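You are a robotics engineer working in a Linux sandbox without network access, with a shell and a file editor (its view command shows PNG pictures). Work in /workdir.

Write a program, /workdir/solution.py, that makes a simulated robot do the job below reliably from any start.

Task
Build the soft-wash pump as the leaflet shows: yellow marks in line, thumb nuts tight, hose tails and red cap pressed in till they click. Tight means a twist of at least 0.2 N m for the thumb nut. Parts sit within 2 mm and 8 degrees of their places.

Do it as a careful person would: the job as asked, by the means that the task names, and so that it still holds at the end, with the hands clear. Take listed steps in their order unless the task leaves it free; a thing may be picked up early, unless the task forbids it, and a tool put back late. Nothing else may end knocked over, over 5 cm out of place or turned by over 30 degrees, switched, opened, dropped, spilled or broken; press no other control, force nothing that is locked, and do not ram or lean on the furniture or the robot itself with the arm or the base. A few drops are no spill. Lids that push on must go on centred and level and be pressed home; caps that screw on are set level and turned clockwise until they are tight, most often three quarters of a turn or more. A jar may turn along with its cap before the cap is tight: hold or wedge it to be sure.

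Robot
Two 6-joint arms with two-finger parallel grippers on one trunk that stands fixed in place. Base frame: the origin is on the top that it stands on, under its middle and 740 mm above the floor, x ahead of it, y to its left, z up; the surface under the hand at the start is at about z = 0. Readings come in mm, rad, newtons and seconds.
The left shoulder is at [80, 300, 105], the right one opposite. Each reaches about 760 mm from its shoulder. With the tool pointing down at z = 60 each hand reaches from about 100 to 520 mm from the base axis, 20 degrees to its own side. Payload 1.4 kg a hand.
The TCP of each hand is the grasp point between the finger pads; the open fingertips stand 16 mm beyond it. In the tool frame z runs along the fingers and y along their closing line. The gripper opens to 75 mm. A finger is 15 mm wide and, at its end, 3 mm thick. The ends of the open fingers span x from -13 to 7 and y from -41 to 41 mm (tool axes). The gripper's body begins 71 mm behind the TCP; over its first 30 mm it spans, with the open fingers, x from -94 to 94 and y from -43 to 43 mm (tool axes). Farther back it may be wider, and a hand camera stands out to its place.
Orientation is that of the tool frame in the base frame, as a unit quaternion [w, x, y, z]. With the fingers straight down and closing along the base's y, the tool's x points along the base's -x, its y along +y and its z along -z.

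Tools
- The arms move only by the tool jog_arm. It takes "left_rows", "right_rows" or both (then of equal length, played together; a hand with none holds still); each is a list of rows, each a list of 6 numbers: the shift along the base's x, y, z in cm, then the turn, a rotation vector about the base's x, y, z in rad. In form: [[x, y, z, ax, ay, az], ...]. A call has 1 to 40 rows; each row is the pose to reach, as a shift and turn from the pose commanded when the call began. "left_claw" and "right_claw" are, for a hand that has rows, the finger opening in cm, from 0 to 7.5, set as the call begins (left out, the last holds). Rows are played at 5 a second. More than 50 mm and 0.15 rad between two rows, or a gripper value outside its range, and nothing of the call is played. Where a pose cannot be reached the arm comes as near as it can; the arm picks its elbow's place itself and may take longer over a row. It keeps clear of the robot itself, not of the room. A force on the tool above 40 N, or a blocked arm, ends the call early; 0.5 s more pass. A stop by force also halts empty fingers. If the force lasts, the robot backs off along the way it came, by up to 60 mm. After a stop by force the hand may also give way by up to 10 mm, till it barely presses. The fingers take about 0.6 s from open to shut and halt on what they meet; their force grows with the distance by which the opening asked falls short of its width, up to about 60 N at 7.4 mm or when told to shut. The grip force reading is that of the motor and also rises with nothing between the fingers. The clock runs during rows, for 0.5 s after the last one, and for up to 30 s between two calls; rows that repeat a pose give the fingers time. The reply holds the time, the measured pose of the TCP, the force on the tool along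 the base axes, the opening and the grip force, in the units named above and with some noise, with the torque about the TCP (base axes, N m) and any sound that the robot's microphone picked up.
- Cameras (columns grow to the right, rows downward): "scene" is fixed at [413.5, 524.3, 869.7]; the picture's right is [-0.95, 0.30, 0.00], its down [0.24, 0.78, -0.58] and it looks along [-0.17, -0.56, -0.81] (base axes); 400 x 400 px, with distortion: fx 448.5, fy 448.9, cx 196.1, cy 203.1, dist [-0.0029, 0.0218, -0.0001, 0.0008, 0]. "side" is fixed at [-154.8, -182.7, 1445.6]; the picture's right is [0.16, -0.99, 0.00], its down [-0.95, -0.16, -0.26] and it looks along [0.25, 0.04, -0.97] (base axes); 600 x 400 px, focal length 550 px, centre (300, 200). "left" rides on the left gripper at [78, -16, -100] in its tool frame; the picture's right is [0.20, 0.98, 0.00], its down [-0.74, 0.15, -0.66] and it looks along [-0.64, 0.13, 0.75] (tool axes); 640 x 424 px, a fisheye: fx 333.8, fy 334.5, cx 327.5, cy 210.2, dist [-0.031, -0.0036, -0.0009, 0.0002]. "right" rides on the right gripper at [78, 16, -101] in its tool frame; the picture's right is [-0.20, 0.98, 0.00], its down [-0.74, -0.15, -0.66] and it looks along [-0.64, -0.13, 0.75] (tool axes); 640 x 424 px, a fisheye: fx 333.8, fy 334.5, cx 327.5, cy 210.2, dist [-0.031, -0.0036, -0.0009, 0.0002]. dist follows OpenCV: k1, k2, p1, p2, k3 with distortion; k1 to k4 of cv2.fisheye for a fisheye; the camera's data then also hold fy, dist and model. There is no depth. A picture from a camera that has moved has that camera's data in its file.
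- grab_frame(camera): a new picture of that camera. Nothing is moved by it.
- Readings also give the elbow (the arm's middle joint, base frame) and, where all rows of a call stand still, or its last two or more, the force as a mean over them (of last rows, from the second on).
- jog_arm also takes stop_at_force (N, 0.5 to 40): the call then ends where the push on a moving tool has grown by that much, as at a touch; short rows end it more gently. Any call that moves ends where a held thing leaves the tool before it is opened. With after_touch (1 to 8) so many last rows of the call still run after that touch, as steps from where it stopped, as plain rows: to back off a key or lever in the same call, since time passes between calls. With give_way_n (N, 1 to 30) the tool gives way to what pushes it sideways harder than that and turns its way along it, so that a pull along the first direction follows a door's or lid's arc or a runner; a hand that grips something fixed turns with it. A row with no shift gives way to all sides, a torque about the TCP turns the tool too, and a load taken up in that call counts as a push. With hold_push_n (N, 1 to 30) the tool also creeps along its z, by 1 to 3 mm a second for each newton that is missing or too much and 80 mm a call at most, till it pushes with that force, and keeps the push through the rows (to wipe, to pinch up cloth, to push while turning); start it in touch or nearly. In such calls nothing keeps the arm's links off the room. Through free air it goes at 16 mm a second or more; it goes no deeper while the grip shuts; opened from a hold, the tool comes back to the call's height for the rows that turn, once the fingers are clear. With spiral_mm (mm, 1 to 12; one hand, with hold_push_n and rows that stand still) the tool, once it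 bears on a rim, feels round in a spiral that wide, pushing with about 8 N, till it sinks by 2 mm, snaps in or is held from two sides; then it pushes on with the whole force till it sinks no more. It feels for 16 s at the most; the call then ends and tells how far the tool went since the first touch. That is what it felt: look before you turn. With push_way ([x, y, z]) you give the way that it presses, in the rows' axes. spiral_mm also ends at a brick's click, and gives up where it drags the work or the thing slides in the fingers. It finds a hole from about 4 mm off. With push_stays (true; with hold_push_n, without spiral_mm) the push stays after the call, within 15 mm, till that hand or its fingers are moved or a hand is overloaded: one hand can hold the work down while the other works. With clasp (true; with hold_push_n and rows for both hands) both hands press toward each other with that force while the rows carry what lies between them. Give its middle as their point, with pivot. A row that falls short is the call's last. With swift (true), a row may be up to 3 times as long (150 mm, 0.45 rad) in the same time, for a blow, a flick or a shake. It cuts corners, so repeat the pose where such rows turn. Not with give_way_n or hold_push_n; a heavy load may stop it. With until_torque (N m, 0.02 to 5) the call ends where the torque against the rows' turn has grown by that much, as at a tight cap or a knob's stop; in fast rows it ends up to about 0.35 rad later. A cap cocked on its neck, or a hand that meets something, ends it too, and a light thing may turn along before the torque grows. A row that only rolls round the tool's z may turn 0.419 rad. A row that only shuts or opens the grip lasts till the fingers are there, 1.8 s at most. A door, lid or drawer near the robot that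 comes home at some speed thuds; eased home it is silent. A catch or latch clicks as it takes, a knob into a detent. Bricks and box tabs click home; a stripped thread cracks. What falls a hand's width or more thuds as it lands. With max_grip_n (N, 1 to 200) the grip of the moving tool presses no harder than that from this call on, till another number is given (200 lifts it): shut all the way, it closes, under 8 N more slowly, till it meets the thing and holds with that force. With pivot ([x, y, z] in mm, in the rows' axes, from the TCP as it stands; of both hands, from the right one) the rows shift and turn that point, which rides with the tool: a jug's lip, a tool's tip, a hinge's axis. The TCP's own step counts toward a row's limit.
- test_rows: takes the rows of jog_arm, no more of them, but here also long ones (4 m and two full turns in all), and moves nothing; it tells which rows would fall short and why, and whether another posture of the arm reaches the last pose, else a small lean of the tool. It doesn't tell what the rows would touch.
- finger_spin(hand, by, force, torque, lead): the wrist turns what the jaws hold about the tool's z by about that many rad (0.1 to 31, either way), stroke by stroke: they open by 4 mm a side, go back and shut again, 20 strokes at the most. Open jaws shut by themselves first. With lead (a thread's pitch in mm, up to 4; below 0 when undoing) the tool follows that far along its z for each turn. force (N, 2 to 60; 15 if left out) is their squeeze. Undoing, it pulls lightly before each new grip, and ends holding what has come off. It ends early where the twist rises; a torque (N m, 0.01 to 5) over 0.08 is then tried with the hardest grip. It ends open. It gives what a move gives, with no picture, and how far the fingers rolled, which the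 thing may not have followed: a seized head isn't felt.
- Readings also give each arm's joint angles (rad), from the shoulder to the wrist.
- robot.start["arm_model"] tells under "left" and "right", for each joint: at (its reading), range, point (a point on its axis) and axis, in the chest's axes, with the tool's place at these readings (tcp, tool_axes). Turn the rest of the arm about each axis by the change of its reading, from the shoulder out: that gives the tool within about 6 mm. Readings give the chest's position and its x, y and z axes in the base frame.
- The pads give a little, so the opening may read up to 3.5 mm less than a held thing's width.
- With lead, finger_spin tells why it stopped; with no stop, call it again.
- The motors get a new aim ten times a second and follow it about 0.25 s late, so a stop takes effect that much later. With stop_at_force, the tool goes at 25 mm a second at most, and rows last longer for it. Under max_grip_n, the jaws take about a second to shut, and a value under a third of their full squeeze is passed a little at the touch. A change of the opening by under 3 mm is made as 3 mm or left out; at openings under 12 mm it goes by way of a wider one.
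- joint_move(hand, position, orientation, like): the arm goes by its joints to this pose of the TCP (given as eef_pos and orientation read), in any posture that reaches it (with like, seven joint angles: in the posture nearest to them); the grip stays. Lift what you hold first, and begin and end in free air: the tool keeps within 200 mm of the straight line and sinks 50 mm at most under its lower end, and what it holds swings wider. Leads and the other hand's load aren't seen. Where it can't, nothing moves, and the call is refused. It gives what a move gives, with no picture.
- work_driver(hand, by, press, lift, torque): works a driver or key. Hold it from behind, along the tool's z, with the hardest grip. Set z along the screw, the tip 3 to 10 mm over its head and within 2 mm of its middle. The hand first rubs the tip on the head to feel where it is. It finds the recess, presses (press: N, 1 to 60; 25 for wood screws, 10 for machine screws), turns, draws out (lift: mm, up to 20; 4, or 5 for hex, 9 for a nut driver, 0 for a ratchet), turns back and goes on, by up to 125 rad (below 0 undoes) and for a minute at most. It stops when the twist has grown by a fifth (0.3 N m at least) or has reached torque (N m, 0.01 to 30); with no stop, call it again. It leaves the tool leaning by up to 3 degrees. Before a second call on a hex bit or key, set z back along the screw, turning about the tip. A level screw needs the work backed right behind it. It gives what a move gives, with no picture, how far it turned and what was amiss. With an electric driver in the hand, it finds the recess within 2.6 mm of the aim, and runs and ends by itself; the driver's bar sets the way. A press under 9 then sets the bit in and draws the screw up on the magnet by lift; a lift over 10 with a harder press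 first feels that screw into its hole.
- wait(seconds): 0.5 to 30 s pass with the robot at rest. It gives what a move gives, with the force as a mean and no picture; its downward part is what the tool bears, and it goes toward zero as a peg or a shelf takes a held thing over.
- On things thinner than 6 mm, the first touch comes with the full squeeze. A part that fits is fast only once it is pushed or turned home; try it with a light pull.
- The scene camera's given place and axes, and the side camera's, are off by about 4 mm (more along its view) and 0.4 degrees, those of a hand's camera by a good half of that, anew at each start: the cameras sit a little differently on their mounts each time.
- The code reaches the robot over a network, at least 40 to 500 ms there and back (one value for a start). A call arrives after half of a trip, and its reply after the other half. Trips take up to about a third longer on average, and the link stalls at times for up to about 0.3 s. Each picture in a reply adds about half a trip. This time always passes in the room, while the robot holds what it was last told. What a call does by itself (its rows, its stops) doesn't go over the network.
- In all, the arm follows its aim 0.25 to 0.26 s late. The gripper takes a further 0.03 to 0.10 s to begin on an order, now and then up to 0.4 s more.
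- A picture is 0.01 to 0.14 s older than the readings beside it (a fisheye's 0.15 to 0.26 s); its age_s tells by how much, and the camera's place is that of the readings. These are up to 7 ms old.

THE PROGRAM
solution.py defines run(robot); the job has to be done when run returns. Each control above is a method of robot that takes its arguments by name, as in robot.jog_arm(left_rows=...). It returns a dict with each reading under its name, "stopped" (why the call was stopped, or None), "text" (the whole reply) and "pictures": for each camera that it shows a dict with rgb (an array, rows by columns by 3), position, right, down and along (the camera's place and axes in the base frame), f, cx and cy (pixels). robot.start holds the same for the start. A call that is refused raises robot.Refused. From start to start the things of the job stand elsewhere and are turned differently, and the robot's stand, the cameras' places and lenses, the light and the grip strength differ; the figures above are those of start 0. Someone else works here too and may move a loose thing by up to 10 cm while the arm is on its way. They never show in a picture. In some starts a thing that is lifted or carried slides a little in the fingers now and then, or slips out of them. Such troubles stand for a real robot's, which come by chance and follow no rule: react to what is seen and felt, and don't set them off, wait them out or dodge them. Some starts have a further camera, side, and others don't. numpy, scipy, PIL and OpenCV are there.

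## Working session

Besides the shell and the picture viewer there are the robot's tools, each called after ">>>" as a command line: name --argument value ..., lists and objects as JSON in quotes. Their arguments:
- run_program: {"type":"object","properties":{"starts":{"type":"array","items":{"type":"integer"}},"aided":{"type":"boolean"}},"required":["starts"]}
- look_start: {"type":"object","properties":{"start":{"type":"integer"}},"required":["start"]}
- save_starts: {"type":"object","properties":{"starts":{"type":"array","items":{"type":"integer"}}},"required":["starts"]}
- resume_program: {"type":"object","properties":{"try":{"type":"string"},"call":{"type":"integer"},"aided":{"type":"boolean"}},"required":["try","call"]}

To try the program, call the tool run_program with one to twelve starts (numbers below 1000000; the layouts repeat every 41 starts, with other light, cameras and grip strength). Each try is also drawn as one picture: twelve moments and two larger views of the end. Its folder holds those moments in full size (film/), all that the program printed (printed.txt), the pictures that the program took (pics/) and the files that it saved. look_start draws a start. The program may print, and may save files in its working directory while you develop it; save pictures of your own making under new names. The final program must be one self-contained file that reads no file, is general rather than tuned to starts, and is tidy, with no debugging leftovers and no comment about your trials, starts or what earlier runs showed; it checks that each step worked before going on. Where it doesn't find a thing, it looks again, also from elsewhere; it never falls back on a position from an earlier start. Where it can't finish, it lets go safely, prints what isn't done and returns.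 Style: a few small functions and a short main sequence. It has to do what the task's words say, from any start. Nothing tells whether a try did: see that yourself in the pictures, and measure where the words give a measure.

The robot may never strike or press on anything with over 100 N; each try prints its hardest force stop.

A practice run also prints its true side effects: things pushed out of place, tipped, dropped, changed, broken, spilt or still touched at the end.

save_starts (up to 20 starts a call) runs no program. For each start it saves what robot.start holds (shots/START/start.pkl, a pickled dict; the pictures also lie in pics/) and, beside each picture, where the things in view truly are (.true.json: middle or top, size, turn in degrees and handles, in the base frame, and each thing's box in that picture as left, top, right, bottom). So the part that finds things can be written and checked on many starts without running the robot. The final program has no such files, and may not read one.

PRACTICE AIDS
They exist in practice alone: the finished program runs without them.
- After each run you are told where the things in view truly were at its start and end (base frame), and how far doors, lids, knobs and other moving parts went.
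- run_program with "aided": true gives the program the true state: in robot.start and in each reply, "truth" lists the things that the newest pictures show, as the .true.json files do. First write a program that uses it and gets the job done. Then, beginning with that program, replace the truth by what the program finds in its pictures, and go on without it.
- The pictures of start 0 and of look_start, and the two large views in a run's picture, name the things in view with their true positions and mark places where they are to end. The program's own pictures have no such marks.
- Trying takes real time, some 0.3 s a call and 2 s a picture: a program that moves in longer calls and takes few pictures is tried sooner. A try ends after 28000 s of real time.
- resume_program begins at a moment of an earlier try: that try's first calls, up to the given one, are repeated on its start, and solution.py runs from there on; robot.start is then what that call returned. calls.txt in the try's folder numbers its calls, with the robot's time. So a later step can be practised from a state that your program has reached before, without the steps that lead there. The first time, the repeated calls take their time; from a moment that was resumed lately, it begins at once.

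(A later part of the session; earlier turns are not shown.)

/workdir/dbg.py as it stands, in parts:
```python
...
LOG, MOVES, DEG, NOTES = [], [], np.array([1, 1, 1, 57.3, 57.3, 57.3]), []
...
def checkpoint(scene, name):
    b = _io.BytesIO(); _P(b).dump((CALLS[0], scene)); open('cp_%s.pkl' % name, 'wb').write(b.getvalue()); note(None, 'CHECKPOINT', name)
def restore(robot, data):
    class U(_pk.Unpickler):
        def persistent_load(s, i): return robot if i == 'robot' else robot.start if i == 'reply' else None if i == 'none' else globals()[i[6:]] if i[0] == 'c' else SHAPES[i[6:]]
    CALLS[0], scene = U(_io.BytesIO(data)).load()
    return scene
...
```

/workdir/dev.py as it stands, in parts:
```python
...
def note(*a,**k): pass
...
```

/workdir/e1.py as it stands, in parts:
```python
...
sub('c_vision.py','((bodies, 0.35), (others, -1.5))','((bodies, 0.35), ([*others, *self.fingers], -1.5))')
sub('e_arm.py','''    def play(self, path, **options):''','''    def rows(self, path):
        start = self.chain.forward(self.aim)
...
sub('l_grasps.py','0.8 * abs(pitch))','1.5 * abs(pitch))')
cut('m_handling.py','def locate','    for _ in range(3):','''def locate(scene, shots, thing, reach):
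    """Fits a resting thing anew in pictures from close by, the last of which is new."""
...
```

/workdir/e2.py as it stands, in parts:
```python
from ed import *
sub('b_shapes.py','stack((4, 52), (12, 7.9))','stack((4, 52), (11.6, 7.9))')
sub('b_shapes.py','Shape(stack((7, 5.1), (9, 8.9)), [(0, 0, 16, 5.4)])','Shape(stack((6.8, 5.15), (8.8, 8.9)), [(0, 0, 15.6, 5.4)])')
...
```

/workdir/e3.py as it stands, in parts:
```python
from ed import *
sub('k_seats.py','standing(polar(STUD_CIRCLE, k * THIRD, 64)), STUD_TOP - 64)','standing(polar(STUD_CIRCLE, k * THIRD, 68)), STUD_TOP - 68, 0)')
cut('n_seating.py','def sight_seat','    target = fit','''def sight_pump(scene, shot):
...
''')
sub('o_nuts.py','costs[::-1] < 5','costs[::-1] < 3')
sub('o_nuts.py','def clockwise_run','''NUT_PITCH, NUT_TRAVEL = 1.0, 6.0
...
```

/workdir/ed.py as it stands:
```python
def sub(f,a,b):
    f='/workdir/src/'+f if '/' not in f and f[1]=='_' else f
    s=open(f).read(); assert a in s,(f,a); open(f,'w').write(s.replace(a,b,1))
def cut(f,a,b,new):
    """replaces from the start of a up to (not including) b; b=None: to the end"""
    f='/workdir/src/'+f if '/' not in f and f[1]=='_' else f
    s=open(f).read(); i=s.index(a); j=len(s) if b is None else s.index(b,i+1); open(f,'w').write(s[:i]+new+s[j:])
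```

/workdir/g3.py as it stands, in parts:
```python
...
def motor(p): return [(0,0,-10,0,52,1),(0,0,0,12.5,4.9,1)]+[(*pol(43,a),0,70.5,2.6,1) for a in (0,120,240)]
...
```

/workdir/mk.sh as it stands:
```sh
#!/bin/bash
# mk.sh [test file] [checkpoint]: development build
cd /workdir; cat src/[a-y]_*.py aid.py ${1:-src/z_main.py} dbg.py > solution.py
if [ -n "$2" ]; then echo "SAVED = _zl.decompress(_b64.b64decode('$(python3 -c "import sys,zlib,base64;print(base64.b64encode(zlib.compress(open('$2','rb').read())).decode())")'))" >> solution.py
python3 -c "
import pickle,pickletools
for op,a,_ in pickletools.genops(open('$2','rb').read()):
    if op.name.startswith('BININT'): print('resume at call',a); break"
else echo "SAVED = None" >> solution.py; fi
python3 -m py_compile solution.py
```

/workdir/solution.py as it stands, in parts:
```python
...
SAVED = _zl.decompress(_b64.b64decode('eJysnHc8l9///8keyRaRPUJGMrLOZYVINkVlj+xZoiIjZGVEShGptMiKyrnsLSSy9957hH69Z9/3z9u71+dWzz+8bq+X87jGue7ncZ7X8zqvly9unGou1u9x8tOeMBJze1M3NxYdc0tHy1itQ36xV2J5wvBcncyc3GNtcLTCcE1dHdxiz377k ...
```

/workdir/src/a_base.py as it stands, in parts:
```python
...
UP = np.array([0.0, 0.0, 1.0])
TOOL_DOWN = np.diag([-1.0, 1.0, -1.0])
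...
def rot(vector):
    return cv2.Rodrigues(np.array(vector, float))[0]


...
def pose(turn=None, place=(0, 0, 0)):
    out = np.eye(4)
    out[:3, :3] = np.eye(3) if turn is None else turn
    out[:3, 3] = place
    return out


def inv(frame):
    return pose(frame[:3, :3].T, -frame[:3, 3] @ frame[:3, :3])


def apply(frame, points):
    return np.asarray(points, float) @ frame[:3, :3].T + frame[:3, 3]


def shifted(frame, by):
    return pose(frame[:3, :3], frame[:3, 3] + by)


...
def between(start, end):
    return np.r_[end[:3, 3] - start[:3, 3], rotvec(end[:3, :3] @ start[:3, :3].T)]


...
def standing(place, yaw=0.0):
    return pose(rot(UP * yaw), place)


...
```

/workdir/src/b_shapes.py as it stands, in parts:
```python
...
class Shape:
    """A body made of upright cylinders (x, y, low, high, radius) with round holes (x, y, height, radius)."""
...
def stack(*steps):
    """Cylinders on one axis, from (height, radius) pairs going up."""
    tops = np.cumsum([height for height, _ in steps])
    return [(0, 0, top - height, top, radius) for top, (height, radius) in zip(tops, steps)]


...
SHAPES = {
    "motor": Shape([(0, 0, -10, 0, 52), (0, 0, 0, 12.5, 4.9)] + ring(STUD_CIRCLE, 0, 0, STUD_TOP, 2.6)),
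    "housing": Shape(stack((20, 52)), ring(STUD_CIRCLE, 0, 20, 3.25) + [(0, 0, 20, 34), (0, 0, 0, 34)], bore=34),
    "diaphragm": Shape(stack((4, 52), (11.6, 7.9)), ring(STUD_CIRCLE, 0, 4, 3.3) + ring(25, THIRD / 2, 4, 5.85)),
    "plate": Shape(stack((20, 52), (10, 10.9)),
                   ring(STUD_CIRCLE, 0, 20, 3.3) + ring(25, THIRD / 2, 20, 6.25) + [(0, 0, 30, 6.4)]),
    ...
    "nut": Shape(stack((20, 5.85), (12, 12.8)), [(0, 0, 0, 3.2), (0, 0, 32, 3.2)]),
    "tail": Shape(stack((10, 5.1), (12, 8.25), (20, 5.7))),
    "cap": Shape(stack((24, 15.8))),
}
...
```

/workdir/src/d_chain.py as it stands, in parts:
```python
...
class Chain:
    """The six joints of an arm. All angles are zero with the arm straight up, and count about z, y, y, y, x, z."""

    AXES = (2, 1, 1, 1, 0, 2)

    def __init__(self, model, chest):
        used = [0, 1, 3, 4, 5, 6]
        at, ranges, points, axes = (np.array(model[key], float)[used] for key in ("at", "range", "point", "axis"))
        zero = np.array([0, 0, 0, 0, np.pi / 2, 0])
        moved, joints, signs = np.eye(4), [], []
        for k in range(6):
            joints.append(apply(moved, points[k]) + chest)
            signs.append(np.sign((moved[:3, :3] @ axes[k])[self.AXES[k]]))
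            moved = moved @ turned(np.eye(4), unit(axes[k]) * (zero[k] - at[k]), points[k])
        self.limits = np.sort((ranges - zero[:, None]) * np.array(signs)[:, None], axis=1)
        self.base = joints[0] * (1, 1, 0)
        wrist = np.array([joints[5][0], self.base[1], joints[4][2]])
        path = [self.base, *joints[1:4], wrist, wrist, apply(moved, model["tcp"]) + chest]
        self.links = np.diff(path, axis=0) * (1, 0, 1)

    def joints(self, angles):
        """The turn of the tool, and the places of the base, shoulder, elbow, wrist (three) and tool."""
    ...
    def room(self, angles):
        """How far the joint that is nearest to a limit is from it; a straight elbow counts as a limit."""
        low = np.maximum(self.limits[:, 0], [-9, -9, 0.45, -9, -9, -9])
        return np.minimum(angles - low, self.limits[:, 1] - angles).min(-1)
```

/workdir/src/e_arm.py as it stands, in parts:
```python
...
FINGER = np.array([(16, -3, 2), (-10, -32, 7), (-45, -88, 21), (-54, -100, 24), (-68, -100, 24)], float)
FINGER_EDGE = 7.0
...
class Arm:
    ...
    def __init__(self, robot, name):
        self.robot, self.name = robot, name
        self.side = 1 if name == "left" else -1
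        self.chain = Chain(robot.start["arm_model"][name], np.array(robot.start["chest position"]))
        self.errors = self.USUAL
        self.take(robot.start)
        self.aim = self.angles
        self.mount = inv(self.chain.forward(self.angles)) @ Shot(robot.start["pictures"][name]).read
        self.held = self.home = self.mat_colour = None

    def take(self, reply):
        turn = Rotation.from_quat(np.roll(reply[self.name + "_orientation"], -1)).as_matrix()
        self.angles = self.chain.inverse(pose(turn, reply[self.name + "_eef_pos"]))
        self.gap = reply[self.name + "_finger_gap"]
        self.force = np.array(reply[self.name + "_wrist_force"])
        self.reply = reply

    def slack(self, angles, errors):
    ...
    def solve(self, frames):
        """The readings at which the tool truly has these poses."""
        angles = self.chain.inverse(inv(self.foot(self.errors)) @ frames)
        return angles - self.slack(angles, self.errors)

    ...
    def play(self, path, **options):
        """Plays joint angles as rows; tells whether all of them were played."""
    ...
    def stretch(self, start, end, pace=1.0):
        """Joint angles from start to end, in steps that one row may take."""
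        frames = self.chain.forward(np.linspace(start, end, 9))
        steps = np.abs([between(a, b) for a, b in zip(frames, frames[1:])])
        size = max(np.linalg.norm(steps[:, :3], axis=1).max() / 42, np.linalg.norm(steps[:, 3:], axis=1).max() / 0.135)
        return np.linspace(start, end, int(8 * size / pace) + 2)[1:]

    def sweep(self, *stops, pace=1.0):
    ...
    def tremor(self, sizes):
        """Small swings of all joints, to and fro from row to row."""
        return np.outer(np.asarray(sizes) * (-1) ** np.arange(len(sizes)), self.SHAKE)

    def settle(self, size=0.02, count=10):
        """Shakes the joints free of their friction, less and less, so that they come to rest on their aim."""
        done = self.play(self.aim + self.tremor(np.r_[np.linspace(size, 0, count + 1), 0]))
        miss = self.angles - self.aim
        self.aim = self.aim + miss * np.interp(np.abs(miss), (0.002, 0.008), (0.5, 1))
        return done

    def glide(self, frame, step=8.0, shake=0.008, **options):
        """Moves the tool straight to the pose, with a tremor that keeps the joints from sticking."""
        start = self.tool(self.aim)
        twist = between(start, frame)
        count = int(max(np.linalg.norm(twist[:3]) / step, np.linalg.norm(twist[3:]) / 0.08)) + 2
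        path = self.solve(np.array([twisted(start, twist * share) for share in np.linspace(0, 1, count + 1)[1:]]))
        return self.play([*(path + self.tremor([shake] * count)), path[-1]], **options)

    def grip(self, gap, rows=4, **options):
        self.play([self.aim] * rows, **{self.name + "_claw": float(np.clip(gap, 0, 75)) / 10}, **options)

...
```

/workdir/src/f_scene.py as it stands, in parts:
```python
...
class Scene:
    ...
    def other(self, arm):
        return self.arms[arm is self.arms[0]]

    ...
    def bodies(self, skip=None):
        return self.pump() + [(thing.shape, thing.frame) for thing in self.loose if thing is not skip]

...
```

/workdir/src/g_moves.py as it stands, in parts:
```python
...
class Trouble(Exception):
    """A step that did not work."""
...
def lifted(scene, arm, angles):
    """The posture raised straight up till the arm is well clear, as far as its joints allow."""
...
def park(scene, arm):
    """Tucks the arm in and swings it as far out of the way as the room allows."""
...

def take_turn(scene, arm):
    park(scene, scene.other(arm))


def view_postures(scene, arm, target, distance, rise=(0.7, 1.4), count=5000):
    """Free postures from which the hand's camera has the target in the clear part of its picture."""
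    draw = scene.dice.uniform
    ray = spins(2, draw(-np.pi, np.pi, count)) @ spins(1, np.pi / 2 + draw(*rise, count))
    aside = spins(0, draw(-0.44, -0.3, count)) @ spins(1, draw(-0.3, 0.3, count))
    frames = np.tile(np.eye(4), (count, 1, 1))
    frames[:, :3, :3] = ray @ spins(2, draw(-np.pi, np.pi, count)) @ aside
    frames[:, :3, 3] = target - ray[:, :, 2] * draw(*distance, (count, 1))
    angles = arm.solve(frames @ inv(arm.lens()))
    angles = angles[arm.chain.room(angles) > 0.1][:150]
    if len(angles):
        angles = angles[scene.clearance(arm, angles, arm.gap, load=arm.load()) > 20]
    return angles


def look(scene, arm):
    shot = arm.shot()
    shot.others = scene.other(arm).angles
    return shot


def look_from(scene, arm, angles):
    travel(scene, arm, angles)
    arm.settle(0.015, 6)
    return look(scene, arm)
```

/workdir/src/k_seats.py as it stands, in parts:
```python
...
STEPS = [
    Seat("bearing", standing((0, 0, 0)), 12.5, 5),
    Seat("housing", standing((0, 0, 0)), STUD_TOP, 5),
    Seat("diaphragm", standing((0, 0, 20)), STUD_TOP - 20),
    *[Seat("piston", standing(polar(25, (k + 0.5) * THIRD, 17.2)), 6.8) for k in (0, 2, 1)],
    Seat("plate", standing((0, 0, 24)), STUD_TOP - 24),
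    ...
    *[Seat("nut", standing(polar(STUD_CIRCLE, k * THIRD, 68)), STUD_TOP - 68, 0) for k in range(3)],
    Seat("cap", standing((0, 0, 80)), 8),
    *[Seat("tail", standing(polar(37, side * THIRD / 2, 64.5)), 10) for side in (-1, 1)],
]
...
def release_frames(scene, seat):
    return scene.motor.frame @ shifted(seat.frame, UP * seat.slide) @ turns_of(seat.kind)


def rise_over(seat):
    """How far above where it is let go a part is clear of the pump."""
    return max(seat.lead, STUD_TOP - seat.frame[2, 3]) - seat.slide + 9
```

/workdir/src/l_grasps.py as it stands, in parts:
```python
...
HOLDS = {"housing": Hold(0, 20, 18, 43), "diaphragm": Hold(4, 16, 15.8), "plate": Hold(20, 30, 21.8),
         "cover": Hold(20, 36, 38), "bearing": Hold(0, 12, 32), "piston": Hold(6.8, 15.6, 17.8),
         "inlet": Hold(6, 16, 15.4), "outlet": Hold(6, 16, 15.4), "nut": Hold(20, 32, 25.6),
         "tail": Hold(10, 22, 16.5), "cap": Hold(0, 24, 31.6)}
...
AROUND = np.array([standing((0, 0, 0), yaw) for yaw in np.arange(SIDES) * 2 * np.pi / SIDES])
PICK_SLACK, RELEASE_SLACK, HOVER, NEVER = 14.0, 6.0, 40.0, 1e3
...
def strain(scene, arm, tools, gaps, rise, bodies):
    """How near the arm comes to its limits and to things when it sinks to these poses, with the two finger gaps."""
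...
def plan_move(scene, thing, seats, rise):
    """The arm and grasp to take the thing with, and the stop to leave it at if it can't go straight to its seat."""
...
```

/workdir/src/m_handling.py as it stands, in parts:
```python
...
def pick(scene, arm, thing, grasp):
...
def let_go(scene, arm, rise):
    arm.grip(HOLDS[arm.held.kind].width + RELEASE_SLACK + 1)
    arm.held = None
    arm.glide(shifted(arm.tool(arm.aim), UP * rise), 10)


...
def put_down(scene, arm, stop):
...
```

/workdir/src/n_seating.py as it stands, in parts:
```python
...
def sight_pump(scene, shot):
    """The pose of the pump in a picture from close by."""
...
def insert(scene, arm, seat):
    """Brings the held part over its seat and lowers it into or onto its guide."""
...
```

View /workdir/v/a.png

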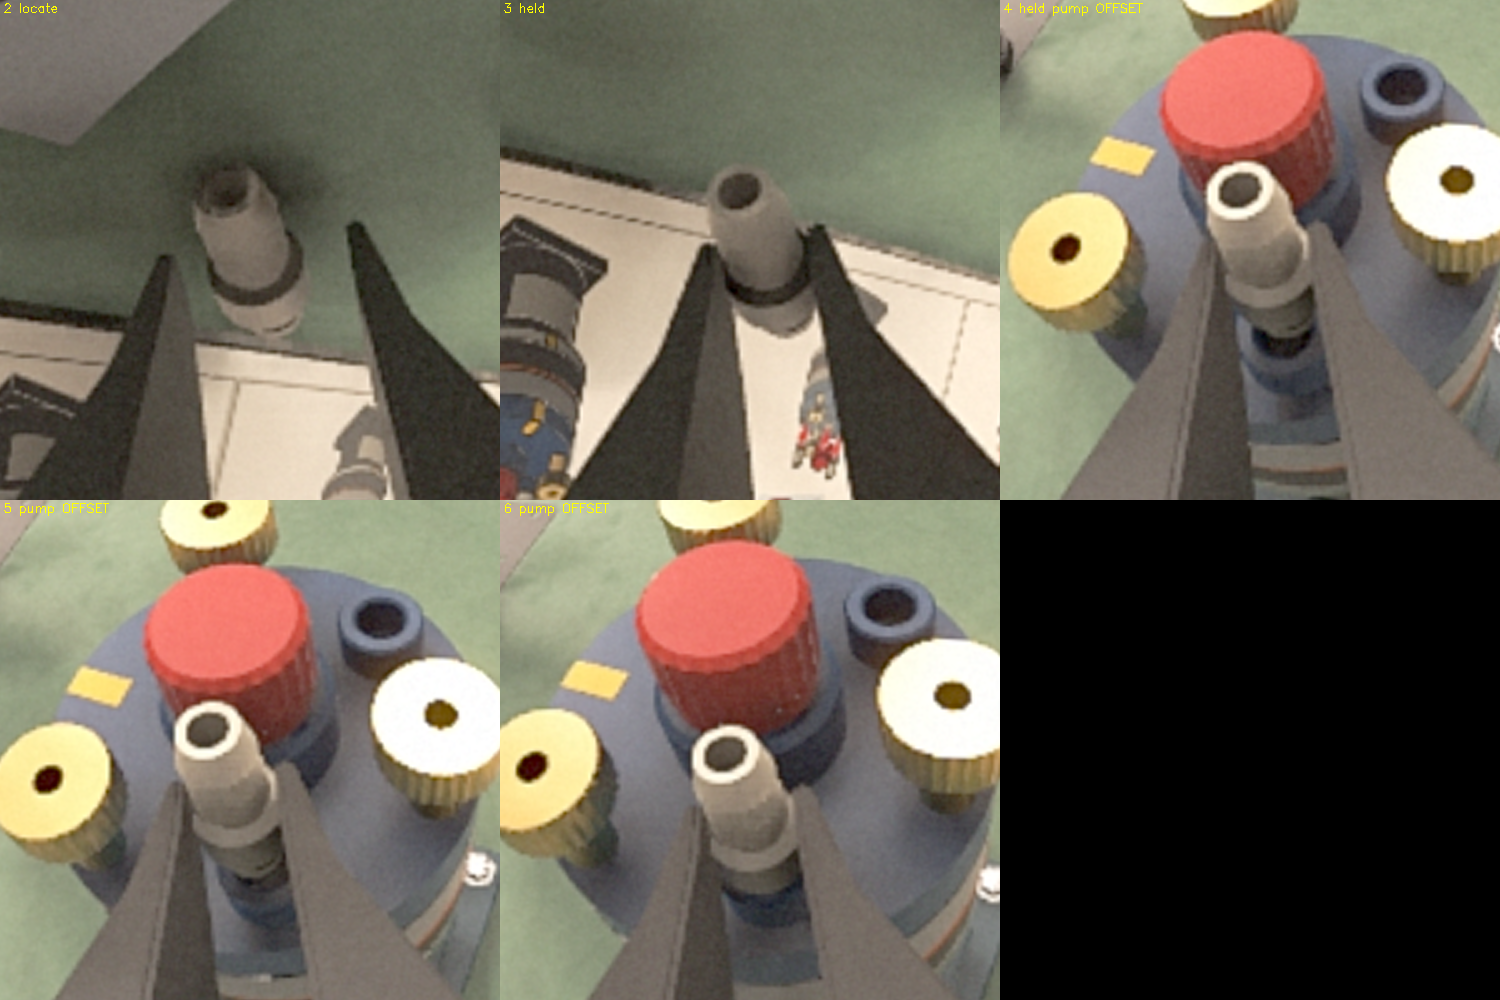

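```bash
cd /workdir && python3 - <<'E'
from ed import *
sub('d_chain.py','''        self.base = joints[0] * (1, 1, 0)
''','''        self.limits[2, 0] = self.LEAST_BEND
        self.base = joints[0] * (1, 1, 0)
''')
sub('d_chain.py','''    AXES = (2, 1, 1, 1, 0, 2)
''','''    AXES = (2, 1, 1, 1, 0, 2)
    LEAST_BEND = 0.45
''')
cut('d_chain.py','''        """How far the joint that is nearest''',None,'''        """How far the joint that is nearest to a limit is from it; a nearly straight elbow counts as a limit."""
        return np.minimum(angles - self.limits[:, 0], self.limits[:, 1] - angles).min(-1)
''')
sub('e_arm.py','''        self.reply = reply
''','''        self.clicks += any(sound in reply.get("text", "") for sound in ("snap", "click"))
        self.reply = reply
''')
sub('e_arm.py','''        self.errors = self.USUAL
''','''        self.errors, self.clicks = self.USUAL, 0
''')
sub('b_shapes.py','"tail": Shape(stack((10, 5.1), (12, 8.25), (20, 5.7))),','"tail": Shape(stack((10, 5.1), (12, 8.25), (15, 5.7), (5, 4.7)), [(0, 0, 42, 3.2)]),')
sub('b_shapes.py','"cap": Shape(stack((24, 15.8))),','"cap": Shape(stack((22.5, 15.8), (1.5, 14.6))),')
sub('k_seats.py','standing((0, 0, 80)), 8)','standing((0, 0, 80)), 8, 2)')
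sub('k_seats.py','64.5)), 10)','64.5)), 10, 2)')
E
cat > src/p_pressing.py <<'E'


# ---------------------------------------------------------------- pressing the cap and the hose tails home

# The height of the face that the fingertips bear on, and the width of what they hold above it.
Ledge = namedtuple("Ledge", "height width")
LEDGES = {"cap": Ledge(24.0, 0.0), "tail": Ledge(22.0, 11.4)}
HARDEST_PUSH = 34.0


def plan_press(scene, kind, frame):
    """The arm, and its tool's pose in the part's axes, that bear down on the part with the least strain."""
    ledge, point = LEDGES[kind], frame[:3, 3] + UP * LEDGES[kind].height
    turns = [rot((0, -pitch, 0)) @ TOOL_DOWN for pitch in np.arange(-0.8, 0.85, 0.1)]
    tips = [min((turn @ (x, 0, FINGER[0, 0]) for x in (FINGER[0, 1], FINGER_EDGE)), key=lambda tip: tip[2]) for turn in turns]
    poses = (AROUND @ np.array([pose(turn, UP * (ledge.height + 2) - tip) for turn, tip in zip(turns, tips)])[:, None])
    options = []
    for arm in scene.arms:
        costs = strain(scene, arm, frame @ poses, [ledge.width + 10] * 2, 25, scene.bodies())
        for at, cost in zip(poses[costs < NEVER], costs[costs < NEVER]):
            angles = arm.solve(frame @ at)
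            bend = arm.bend(angles, apply(inv(frame @ at), point), -UP * HARDEST_PUSH)
            if arm.chain.room(angles + bend) > 0:
                options.append((cost + 20 * np.linalg.norm(bend), arm, at))
    if not options:
        raise Trouble(f"the hands have no room to press the {kind}")
    note(None, 'press plan', min(options, key=lambda option: option[0])[0], len(options))
    return min(options, key=lambda option: option[0])[1:]


def bear_down(arm, tool, point):
    """Pushes straight down at a point of the tool, harder and harder till there is a click; then eases off."""
    clicks = arm.clicks
    for force in np.linspace(4, HARDEST_PUSH, 11):
        sunk = tool[2, 3] - arm.tool()[2, 3]
        angles = arm.solve(shifted(tool, -UP * sunk))
        aim = angles + arm.bend(angles, point, -UP * force)
        if sunk > 16 or not arm.play([*arm.stretch(arm.aim, aim), *(aim + arm.tremor([0.006] * 3)), aim, aim]):
            break
        note(None, 'press', force, between(tool, arm.tool()) * DEG, arm.force, arm.gap)
        if arm.clicks > clicks:
            break
    arm.play([*arm.stretch(arm.aim, arm.angles, 0.5), arm.angles])
    return arm.clicks > clicks


def press_home(scene, seat):
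    """Presses the part that stands in its seat till it clicks."""
    ledge, start = LEDGES[seat.kind], shifted(seat.frame, UP * seat.slide)
    arm, at = plan_press(scene, seat.kind, scene.motor.frame @ start)
    note(None, 'PRESS', arm.name, np.arctan2(-at[2, 0], -at[2, 2]))
    take_turn(scene, arm)
    arm.grip(ledge.width + 10, rows=1)
    shot = look_from(scene, arm, arm.solve(shifted(scene.motor.frame @ start @ at, UP * 25)))
    tool = sight_pump(scene, shot).frame @ start @ at
    arm.glide(shifted(tool, 2 * UP), 4)
    arm.settle(0.012, 8)
    tool = sight_pump(scene, look(scene, arm)).frame @ start @ at
    arm.glide(tool)
    arm.grip(0)
    clicked = bear_down(arm, tool, apply(inv(at), UP * ledge.height))
    arm.grip(ledge.width + 10)
    arm.glide(shifted(tool, UP * 25))
    return clicked
E
cat > t2.py <<'E'


def run(robot):
    scene = restore(robot, SAVED)
    for arm in scene.arms: arm.clicks = 0; arm.chain.limits[2, 0] = 0.45
    for seat in STEPS[len(scene.built) - 1:]:
        for _ in range(4):
            thing = next(thing for thing in scene.loose if thing.kind == seat.kind)
            arm, grasp, stop, cost = plan_move(scene, thing, release_frames(scene, seat)[:1], rise_over(seat))
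            note(None, 'PLAN', seat.kind, arm.name, thing.middle, np.arctan2(-grasp[2, 0], -grasp[2, 2]), stop and stop.rest[:3, 3], cost)
            pick(scene, arm, thing, grasp)
            if stop is None: break
            put_down(scene, arm, stop)
        insert(scene, arm, seat)
        let_go(scene, arm, rise_over(seat) + 5)
        scene.built.append((SHAPES[seat.kind], seat.frame))
        note(look(scene, arm), 'placed', seat.kind, draw=[(scene.built, scene.motor.frame, [])])
        checkpoint(scene, 'placed%d' % (len(scene.built) - 1))
        note(None, 'clicked', press_home(scene, seat))
        checkpoint(scene, len(scene.built) - 1)
    for arm in scene.arms: park(scene, arm)
E
./mk.sh t2.py runs/024_start4/cp_15.pkl
```

```text
resume at call 687
```

>>> resume_program --try "024_start4" --call 885 --aided true

```text
start 4: the program ran to its end; ended at 2259 s after 115 calls; force stops 0; side effects: sw switch is still touched; picture: runs/028_start4/film.png
truly, at the start (base frame, mm): cam bearing middle [243.0, 98.0, 6.0], turned -16.0 degrees; drive housing middle [197.0, 423.0, 10.0], turned 74.0 degrees; diaphragm plate middle [375.0, 534.0, 8.0], turned 111.0 degrees; diaphragm piston middle [472.0, 50.0, 8.0], turned -144.0 degrees; inlet valve middle [306.0, 92.0, 8.0], turned 155.0 degrees; diaphragm piston middle [143.0, 223.0, 8.0], turned 22.0 degrees; inlet valve middle [228.0, -142.0, 8.0], turned 132.0 degrees; diaphragm piston middle [252.0, 272.0, 8.0], turned 180.0 degrees; inlet valve middle [183.0, 83.0, 8.0], turned 35.0 degrees; valve plate middle [360.0, 381.0, 15.0], turned -103.0 degrees; outlet valve middle [343.0, -183.0, 8.0], turned -44.0 degrees; pump cover middle [601.0, 462.0, 22.0], turned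 92.0 degrees; thumb nut middle [497.0, -125.0, 13.0], turned -162.0 degrees; thumb nut middle [166.0, 173.0, 13.0], turned 41.0 degrees; thumb nut middle [102.0, 115.0, 13.0], turned -70.0 degrees; hose tail middle [465.0, 116.0, 8.0], turned -128.0 degrees
truly, at the end (base frame, mm): drive housing middle [355.0, 186.0, 112.0], turned -90.0 degrees; diaphragm plate middle [355.0, 186.0, 130.0], turned 30.0 degrees; valve plate middle [355.0, 185.0, 141.0], turned -90.0 degrees; pump cover middle [355.0, 186.0, 168.0], turned -90.0 degrees; thumb nut middle [398.0, 185.0, 180.0], turned -140.0 degrees; thumb nut middle [333.0, 223.0, 180.0], turned 101.0 degrees; thumb nut middle [333.0, 148.0, 180.0], turned 167.0 degrees; hose tail middle [343.0, 162.0, 172.0], turned -123.0 degrees; hose tail middle [102.0, -15.0, 8.0], turned -141.0 degrees; pressure cap middle [236.0, 517.0, 231.0], turned -23.0 degrees; pump motor middle [355.0, 185.0, 90.0], turned -90.0 degrees
Traceback (most recent call last):
  File "solution.py", line 1765, in run
    _run(_Proxy(robot))
    ~~~~^^^^^^^^^^^^^^^
  File "solution.py", line 1689, in run
    pick(scene, arm, thing, grasp)
    ~~~~^^^^^^^^^^^^^^^^^^^^^^^^^^
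  File "solution.py", line 1387, in pick
    raise Trouble(f"the {thing.kind} was missed")
<run_path>.Trouble: the tail was missed
```

```bash
cd /workdir && cut -c1-170 runs/028_start4/notes.txt | grep -v '^   *[Fr~^]' | head -70; python3 show.py 028 4-17 -c 260 -s 1.2 -n 5 2>&1 | tail -1
```

```text
c688 PLAN cap left [224. 221.  12.] 0.50 None 1.22
c692 #0 locate cap [ 4.9 -1.2  1.6 -0.2 -0.4 -0.2] sh 0.49/151
c695 #1 locate cap [ 3.5  0.1 -1.7  0.2 -1.   1.5] sh 0.50/301
c696 grasp miss [ 0.3 -0.6 -0.9  0.  -0.4  0.5]
c697 #2 locate cap [-0.2 -0.2  0.4 -0.6 -0.6 -3. ] sh 0.45/443
c698 gap 30.30 31.60 52.60
c700 #3 held [-0.4  0.9 -0.1  0.4  0.5 -0.2] sh 0.52/103 sh 0.52/103
c700 best tool 0.17
c703 #4 held [ 0.1 -0.1  0.   0.1 -0.2 -0.1] sh 0.56/102 sh 0.56/102
c703 #4 pump [-1.3  0.8  0.3  0.1  0.8 -1. ] sh 0.54/633
c703 #4 OFFSET cap [-0.1  0.9  6.2] [  0.2  -0.5 -29. ] [ 0.4 -0.2 -0.4]
c706 #5 pump [-1.   0.9  0.7  0.1  0.6 -1.1] sh 0.54/641
c706 #5 OFFSET cap [-0.5  0.1  3.9] [ -0.2   0.3 -28.9] [ 0.5  0.9 -0.5]
c706 CHECKPOINT hover16
c707 peck [-0.4  0.4 -1. ] [-0.7  0.2  0. ] [ 2.7 -0.4  3.9]
c708 #6 pump [-0.6  1.2  0.4  0.1  0.7 -0.9] sh 0.56/640
c708 #6 OFFSET cap [-0.6 -0.1 -0.6] [  0.   -0.9 -29.2] [ 2.7 -0.4  3.9]
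c708 touch [-0.7  0.2  0.5]
c709 peck [-0.4 -0.  -0.4] [-0.3 -0.1  0. ] [ 1.3 -0.6  2.4]
c710 peck [-0.   1.4 -0.3] [-0.6  0.7  0. ] [-0.5  0.6  0.3]
c711 peck [-1.4 -0.2 -0.3] [-1.4  0.   0. ] [1.1 0.2 2.7]
c712 #7 pump [-0.8  0.3  0.1  0.1  0.8 -1. ] sh 0.57/634
c712 #7 OFFSET cap [-1.2  0.5 -0. ] [  0.1  -1.1 -29. ] [1.1 0.2 2.7]
c712 touch [-0.1  0.   0. ]
c713 peck [ 1.7 -0.2 -5. ] [ 0.5 -0.1 -0. ] [1.8 0.2 2.4]
c715 #8 pump [-0.6  0.4  0.7  0.   0.1 -1.4] sh 0.58/636
c715 #8 OFFSET cap [ 2.7 -0.4 -7.5] [  0.   -0.3 -28.6] [ 1.2 -1.   3.5]
c718 #9 placed cap
c718 CHECKPOINT placed16
c718 press plan 6.53 51
c718 PRESS left 0.50
c722 #10 pump [-2.1  1.   0.5  0.4  1.  -0.9] sh 0.49/696
c725 #11 pump [-1.5  0.9  0.4  0.1  0.8 -1.2] sh 0.52/755
c728 press 4.00 [ 0.3 -0.5  0.3  0.2 -0.3 -0.1] [-0.7 -0.5  2.3] 30.30
c729 press 7.00 [ 0.5 -0.7  0.1  0.2 -0.1  0. ] [-0.3  0.   5.8] 30.30
c730 press 10.00 [ 0.3 -0.8 -0.1  0.2 -0.  -0. ] [ 0.  -1.6  8.5] 30.30
c731 press 13.00 [ 0.5 -0.3 -0.5  0.2  0.1 -0.1] [-0.3 -1.1 12.1] 30.30
c732 press 16.00 [-0.2 -0.4 -0.8  0.2  0.1 -0.1] [ 1.   0.  16.3] 30.30
c733 press 19.00 [-0.8 -0.1 -1.3  0.4  0.2 -0.1] [-0.3 -0.1 18.2] 30.30
c734 press 22.00 [-1.   0.2 -5.2  0.6  0.7 -0.2] [-0.1 -0.3 19.6] 30.30
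c735 press 25.00 [-1.4  0.3 -7.1  0.4  0.3 -0.1] [-0.2  0.4 22.4] 30.30
c736 press 28.00 [-0.1 -0.1 -8.   0.3 -0.  -0.1] [-2.5 -0.2 23.8] 30.30
c737 press 31.00 [  2.3   0.1 -13.4   0.6   0.1  -0.1] [-3.4  0.2 24. ] 30.30
c738 press 34.00 [  1.7   0.2 -14.1   0.4  -0.4  -0.2] [-2.   0.  31.1] 30.30
c741 clicked False
c741 CHECKPOINT 16
c742 PLAN tail right [465.  116.    8.6] -1.12 None 5.48
c747 #12 locate tail [ 0.5 -8.3  3.5 -0.3  0.2 -1.8] sh 0.56/179
c750 #13 locate tail [ 0.7  0.6 -1.4 -0.3  0.3 -0.1] sh 0.51/350
c751 grasp miss [  0.2   0.  -10.4  -0.3   0.4  -0.1]
c753 grasp miss [-1.1 -1.1 -4.6 -0.4  0.5  0. ]
c755 grasp miss [ 0.6 -1.6 -1.6 -0.2  0.1 -0.1]
c757 #14 locate tail [ 0.2  0.1 -0.3 -0.1  0.1 -0.1] sh 0.47/519
c758 gap 15.30 16.50 52.60
c760 #15 held [ 0.   0.3 -0.1  0.   0.   0.1] sh 0.58/130 sh 0.58/130
c760 best tool 2.60
c763 #16 held [ 0.1 -0.  -0.1 -0.   0.2 -0. ] sh 0.61/130 sh 0.62/130
c763 #16 pump [ 0.6 -0.6  0.2  0.2 -0.2 -1.2] sh 0.71/757
c763 #16 OFFSET tail [-1.   0.9 10.8] [  1.   -0.4 121.3] [-0.1  1.   0.3]
c766 #17 pump [ 0.5 -0.5  0.5  0.1 -0.1 -1.3] sh 0.66/809
c766 #17 OFFSET tail [1.3 0.3 3. ] [ -0.7  -0.3 121.3] [3.2 1.  1.5]
c766 CHECKPOINT hover17
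c767 peck [-0.4 -1.5 -7.1] [ 0.5 -0.5  0. ] [-4.5 -2.9 -0.8]
c769 #18 pump [-2.2  0.6 -0.3 -0.   0.1 -0.9] sh 0.69/835
c769 #18 OFFSET tail [ 1.1 -2.2 -6.6] [  1.1  -1.3 121.1] [-7.9 -3.2  0. ]
c772 #19 placed tail
c772 CHECKPOINT placed17
c772 press plan 6.28 57
c772 PRESS left 0.50
c777 #20 pump [-2.8  1.1  0.7  0.5  0.9 -1. ] sh 0.49/623
```

View /workdir/v/a.png

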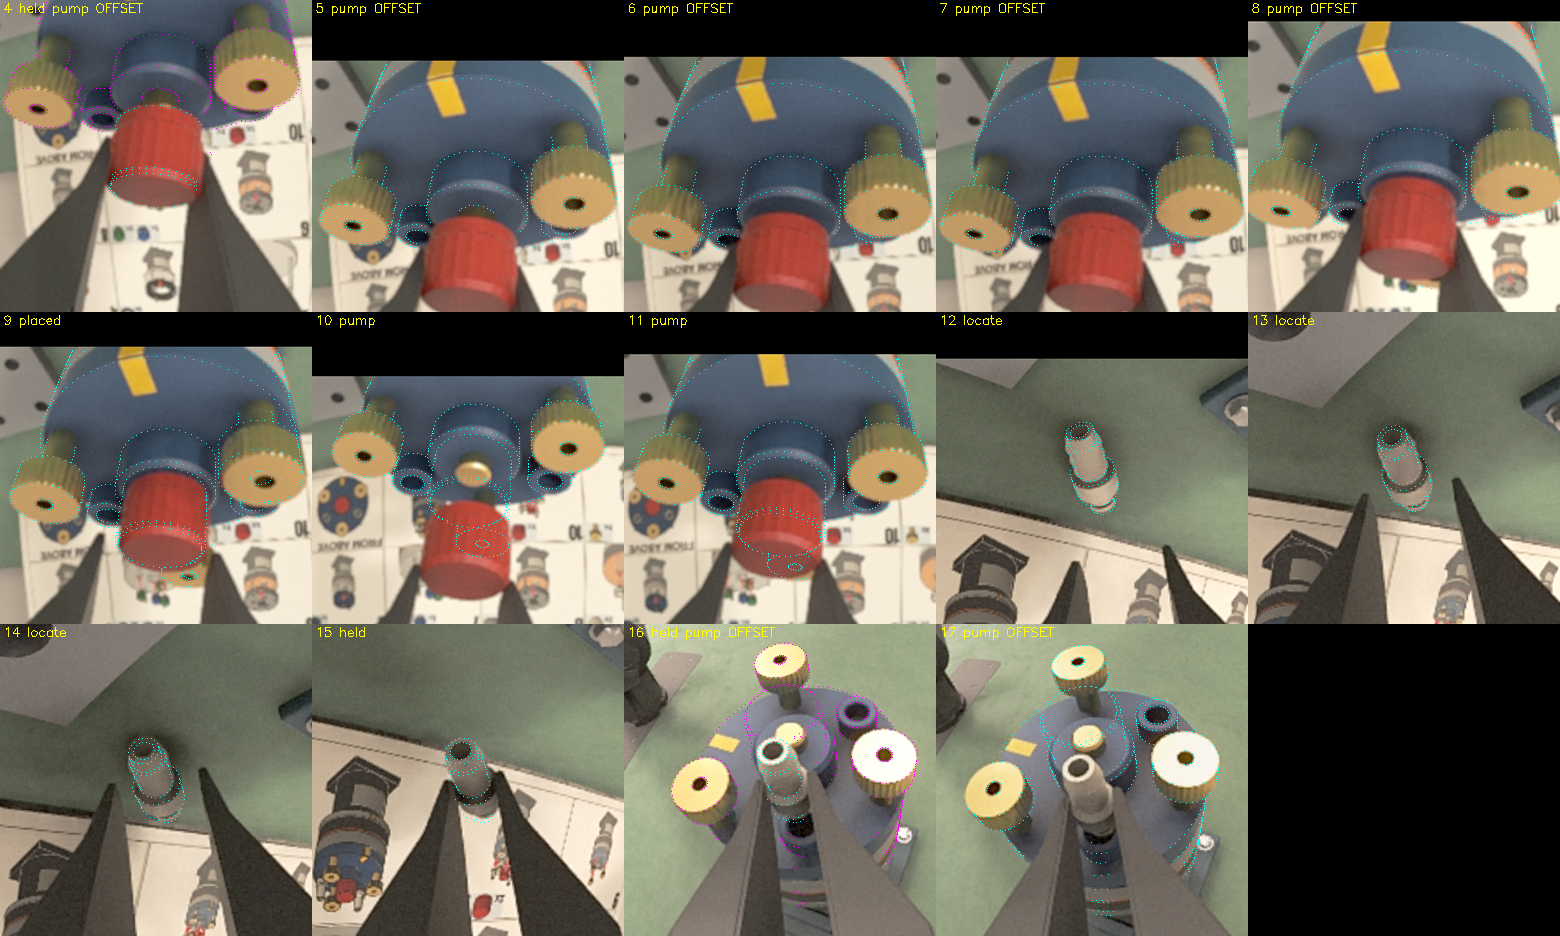

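```bash
cd /workdir && python3 - <<'E'
from ed import *
cut('g_moves.py','def take_turn(','def view_postures','''def take_turn(scene, arm, gap=None):
    """Parks the other arm, lifts this one clear and opens its fingers to the gap."""
    park(scene, scene.other(arm))
    arm.sweep(lifted(scene, arm, arm.aim))
    if gap is not None:
        arm.grip(gap, rows=3)


''')
sub('k_survey.py','''    take_turn(scene, arm)
    arm.grip(0, rows=1)
''','''    take_turn(scene, arm, 0)
''')
sub('m_handling.py','''    take_turn(scene, arm)
    arm.grip(hold.width + PICK_SLACK, rows=1)
''','''    take_turn(scene, arm, hold.width + PICK_SLACK)
''')
sub('o_nuts.py','''    take_turn(scene, arm)
    arm.grip(HOLDS["nut"].width + PICK_SLACK, rows=1)
''','''    take_turn(scene, arm, HOLDS["nut"].width + PICK_SLACK)
''')
sub('p_pressing.py','''    take_turn(scene, arm)
    arm.grip(ledge.width + 10, rows=1)
''','''    take_turn(scene, arm, ledge.width + 10)
''')
E
./mk.sh t2.py runs/024_start4/cp_15.pkl; sed -n '71,100p' runs/028_start4/notes.txt | cut -c1-150
```

```text
resume at call 687
c780 #21 pump [-0.8  0.8 -0.2  0.4 -0.1 -0.9] sh 0.43/557
c783 press 4.00 [ 26.4 -15.3 -21.6  -2.1  -2.5  -0.7] [ 7.2 -4.   9.8] 30.30
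c786 clicked False
c786 CHECKPOINT 17
c787 PLAN tail right [102.  -15.    8.6] -1.62 [245.7  -1.9  11.2] 14.02
c792 #22 locate tail [ 5.5 10.  -0.1 -0.   0.  -1.5] sh 0.41/186
c795 #23 locate tail [ 2.7 -0.6 -2.7  0.2 -0.3 -2.8] sh 0.46/371
c796 grasp miss [ 0.7 -0.4 -1.5 -0.4  0.  -0.4]
c798 grasp miss [ 1.   0.4 -0.3 -0.2 -0.1  0. ]
c799 #24 locate tail [ 1.8 -0.4 -2.2  0.3 -0.4 -2.5] sh 0.40/556
c800 gap 0.00 16.50 37.30
c802 Traceback (most recent call last):
  File "solution.py", line 1765, in run
    _run(_Proxy(robot))
    ~~~~^^^^^^^^^^^^^^^
  File "solution.py", line 1689, in run
    pick(scene, arm, thing, grasp)
    ~~~~^^^^^^^^^^^^^^^^^^^^^^^^^^
  File "solution.py", line 1387, in pick
    raise Trouble(f"the {thing.kind} was missed")
<run_path>.Trouble: the tail was missed
```

>>> resume_program --try "024_start4" --call 885 --aided true

```text
start 4: the program ran to its end; ended at 2151 s after 64 calls; force stops 0; side effects: none; picture: runs/029_start4/film.png
truly, at the start (base frame, mm): cam bearing middle [243.0, 98.0, 6.0], turned -16.0 degrees; drive housing middle [197.0, 423.0, 10.0], turned 74.0 degrees; diaphragm plate middle [375.0, 534.0, 8.0], turned 111.0 degrees; diaphragm piston middle [472.0, 50.0, 8.0], turned -144.0 degrees; inlet valve middle [306.0, 92.0, 8.0], turned 155.0 degrees; diaphragm piston middle [143.0, 223.0, 8.0], turned 22.0 degrees; inlet valve middle [228.0, -142.0, 8.0], turned 132.0 degrees; diaphragm piston middle [252.0, 272.0, 8.0], turned 180.0 degrees; inlet valve middle [183.0, 83.0, 8.0], turned 35.0 degrees; valve plate middle [360.0, 381.0, 15.0], turned -103.0 degrees; outlet valve middle [343.0, -183.0, 8.0], turned -44.0 degrees; pump cover middle [601.0, 462.0, 22.0], turned 92.0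 degrees; thumb nut middle [497.0, -125.0, 13.0], turned -162.0 degrees; thumb nut middle [166.0, 173.0, 13.0], turned 41.0 degrees; thumb nut middle [102.0, 115.0, 13.0], turned -70.0 degrees; hose tail middle [465.0, 116.0, 8.0], turned -128.0 degrees
truly, at the end (base frame, mm): drive housing middle [355.0, 185.0, 112.0], turned -91.0 degrees; diaphragm plate middle [355.0, 185.0, 130.0], turned 29.0 degrees; valve plate middle [355.0, 185.0, 141.0], turned -91.0 degrees; pump cover middle [355.0, 186.0, 168.0], turned -91.0 degrees; thumb nut middle [398.0, 184.0, 180.0], turned -142.0 degrees; thumb nut middle [334.0, 223.0, 180.0], turned 100.0 degrees; thumb nut middle [333.0, 148.0, 180.0], turned 165.0 degrees; hose tail middle [466.0, 121.0, 8.0], turned 158.0 degrees; hose tail middle [102.0, -15.0, 8.0], turned -141.0 degrees; pressure cap middle [355.0, 186.0, 194.0], turned -82.0 degrees; pump motor middle [355.0, 185.0, 90.0], turned -91.0 degrees; pump leaflet middle [608.0, 157.0, 133.0], turned -88.0 degrees
Traceback (most recent call last):
  File "solution.py", line 1765, in run
    _run(_Proxy(robot))
    ~~~~^^^^^^^^^^^^^^^
  File "solution.py", line 1689, in run
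    pick(scene, arm, thing, grasp)
    ~~~~^^^^^^^^^^^^^^^^^^^^^^^^^^
  File "solution.py", line 1389, in pick
    raise Trouble(f"the {thing.kind} was missed")
<run_path>.Trouble: the tail was missed
```

```bash
cd /workdir && cut -c1-170 runs/029_start4/notes.txt | grep -v '^   *[Fr~^]' | sed -n '14,60p'; python3 show.py 029 9-13 -c 200 -s 2 -n 4 2>&1 | tail -1; cp v/a.png v/b.png;  python3 show.py 028 22-24 -c 200 -s 2 -n 4; python3 -c "
import cv2,numpy as np
a,b=cv2.imread('v/b.png'),cv2.imread('v/a.png'); b=np.pad(b,((0,0),(0,a.shape[1]-b.shape[1]),(0,0))); cv2.imwrite('v/a.png',np.vstack([a,b]))"
```

```text
c707 CHECKPOINT hover16
c708 peck [-0.6  0.2 -0.7] [-0.7  0.2  0. ] [ 1.6 -0.8  2.9]
c709 #6 pump [-1.1  0.8  0.   0.1  0.8 -1. ] sh 0.56/635
c709 #6 OFFSET cap [-0.5  0.4 -0.2] [ -0.   -1.  -28.7] [ 1.6 -0.8  2.9]
c709 touch [-0.2  0.1  0.2]
c710 peck [ 0.7 -0.8 -5.6] [-0.3 -0.1  0. ] [ 0.   1.8 -2.2]
c712 #7 pump [-0.4  0.6  1.  -0.  -0.  -1.1] sh 0.56/648
c712 #7 OFFSET cap [ 2.1 -0.4 -7.7] [ -0.1  -0.7 -28.5] [ 1.3 -0.6  3.5]
c715 #8 placed cap
c715 CHECKPOINT placed16
c715 press plan 6.53 51
c715 PRESS left 0.50
c720 #9 pump [-1.8  0.9  0.8  0.2  0.6 -1.2] sh 0.53/694
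c723 #10 pump [-1.6  0.7  0.5  0.   0.7 -1.3] sh 0.58/726
c726 press 4.00 [-0.6  0.2 -1.3  0.3  0.1 -0.2] [0.1 0.1 4.1] 0.00
c727 press 7.00 [-0.6  0.4 -1.7  0.3  0.1 -0.2] [ 1.6 -1.1  8.8] 0.00
c728   ! heard: snap
c728 press 10.00 [-0.2  0.4 -3.2  0.4  0.3 -0.1] [ 0.1 -0.2 10.3] 0.00
c731 clicked True
c731 CHECKPOINT 16
c732 PLAN tail right [465.  116.    8.6] -1.12 None 5.48
c738 #11 locate tail [ 1.2 -7.2  2.1 -0.6  0.5 -1.4] sh 0.49/179
c741 #12 locate tail [-1.9 -1.8  1.2 -1.2  1.   0. ] sh 0.51/349
c742 grasp miss [-1.4 -1.2 -9.6 -0.8  0.7  0.1]
c744 grasp miss [-0.  -0.3 -5.  -0.3  0.3  0. ]
c746 grasp miss [-0.3 -0.3 -2.5 -0.2  0.2 -0.1]
c748 #13 locate tail [ 0.8  0.7 -0.9  0.3 -0.2 -0.9] sh 0.47/520
c749 gap 10.90 16.50 53.10
c751 Traceback (most recent call last):
    _run(_Proxy(robot))
    pick(scene, arm, thing, grasp)
<run_path>.Trouble: the tail was missed
```

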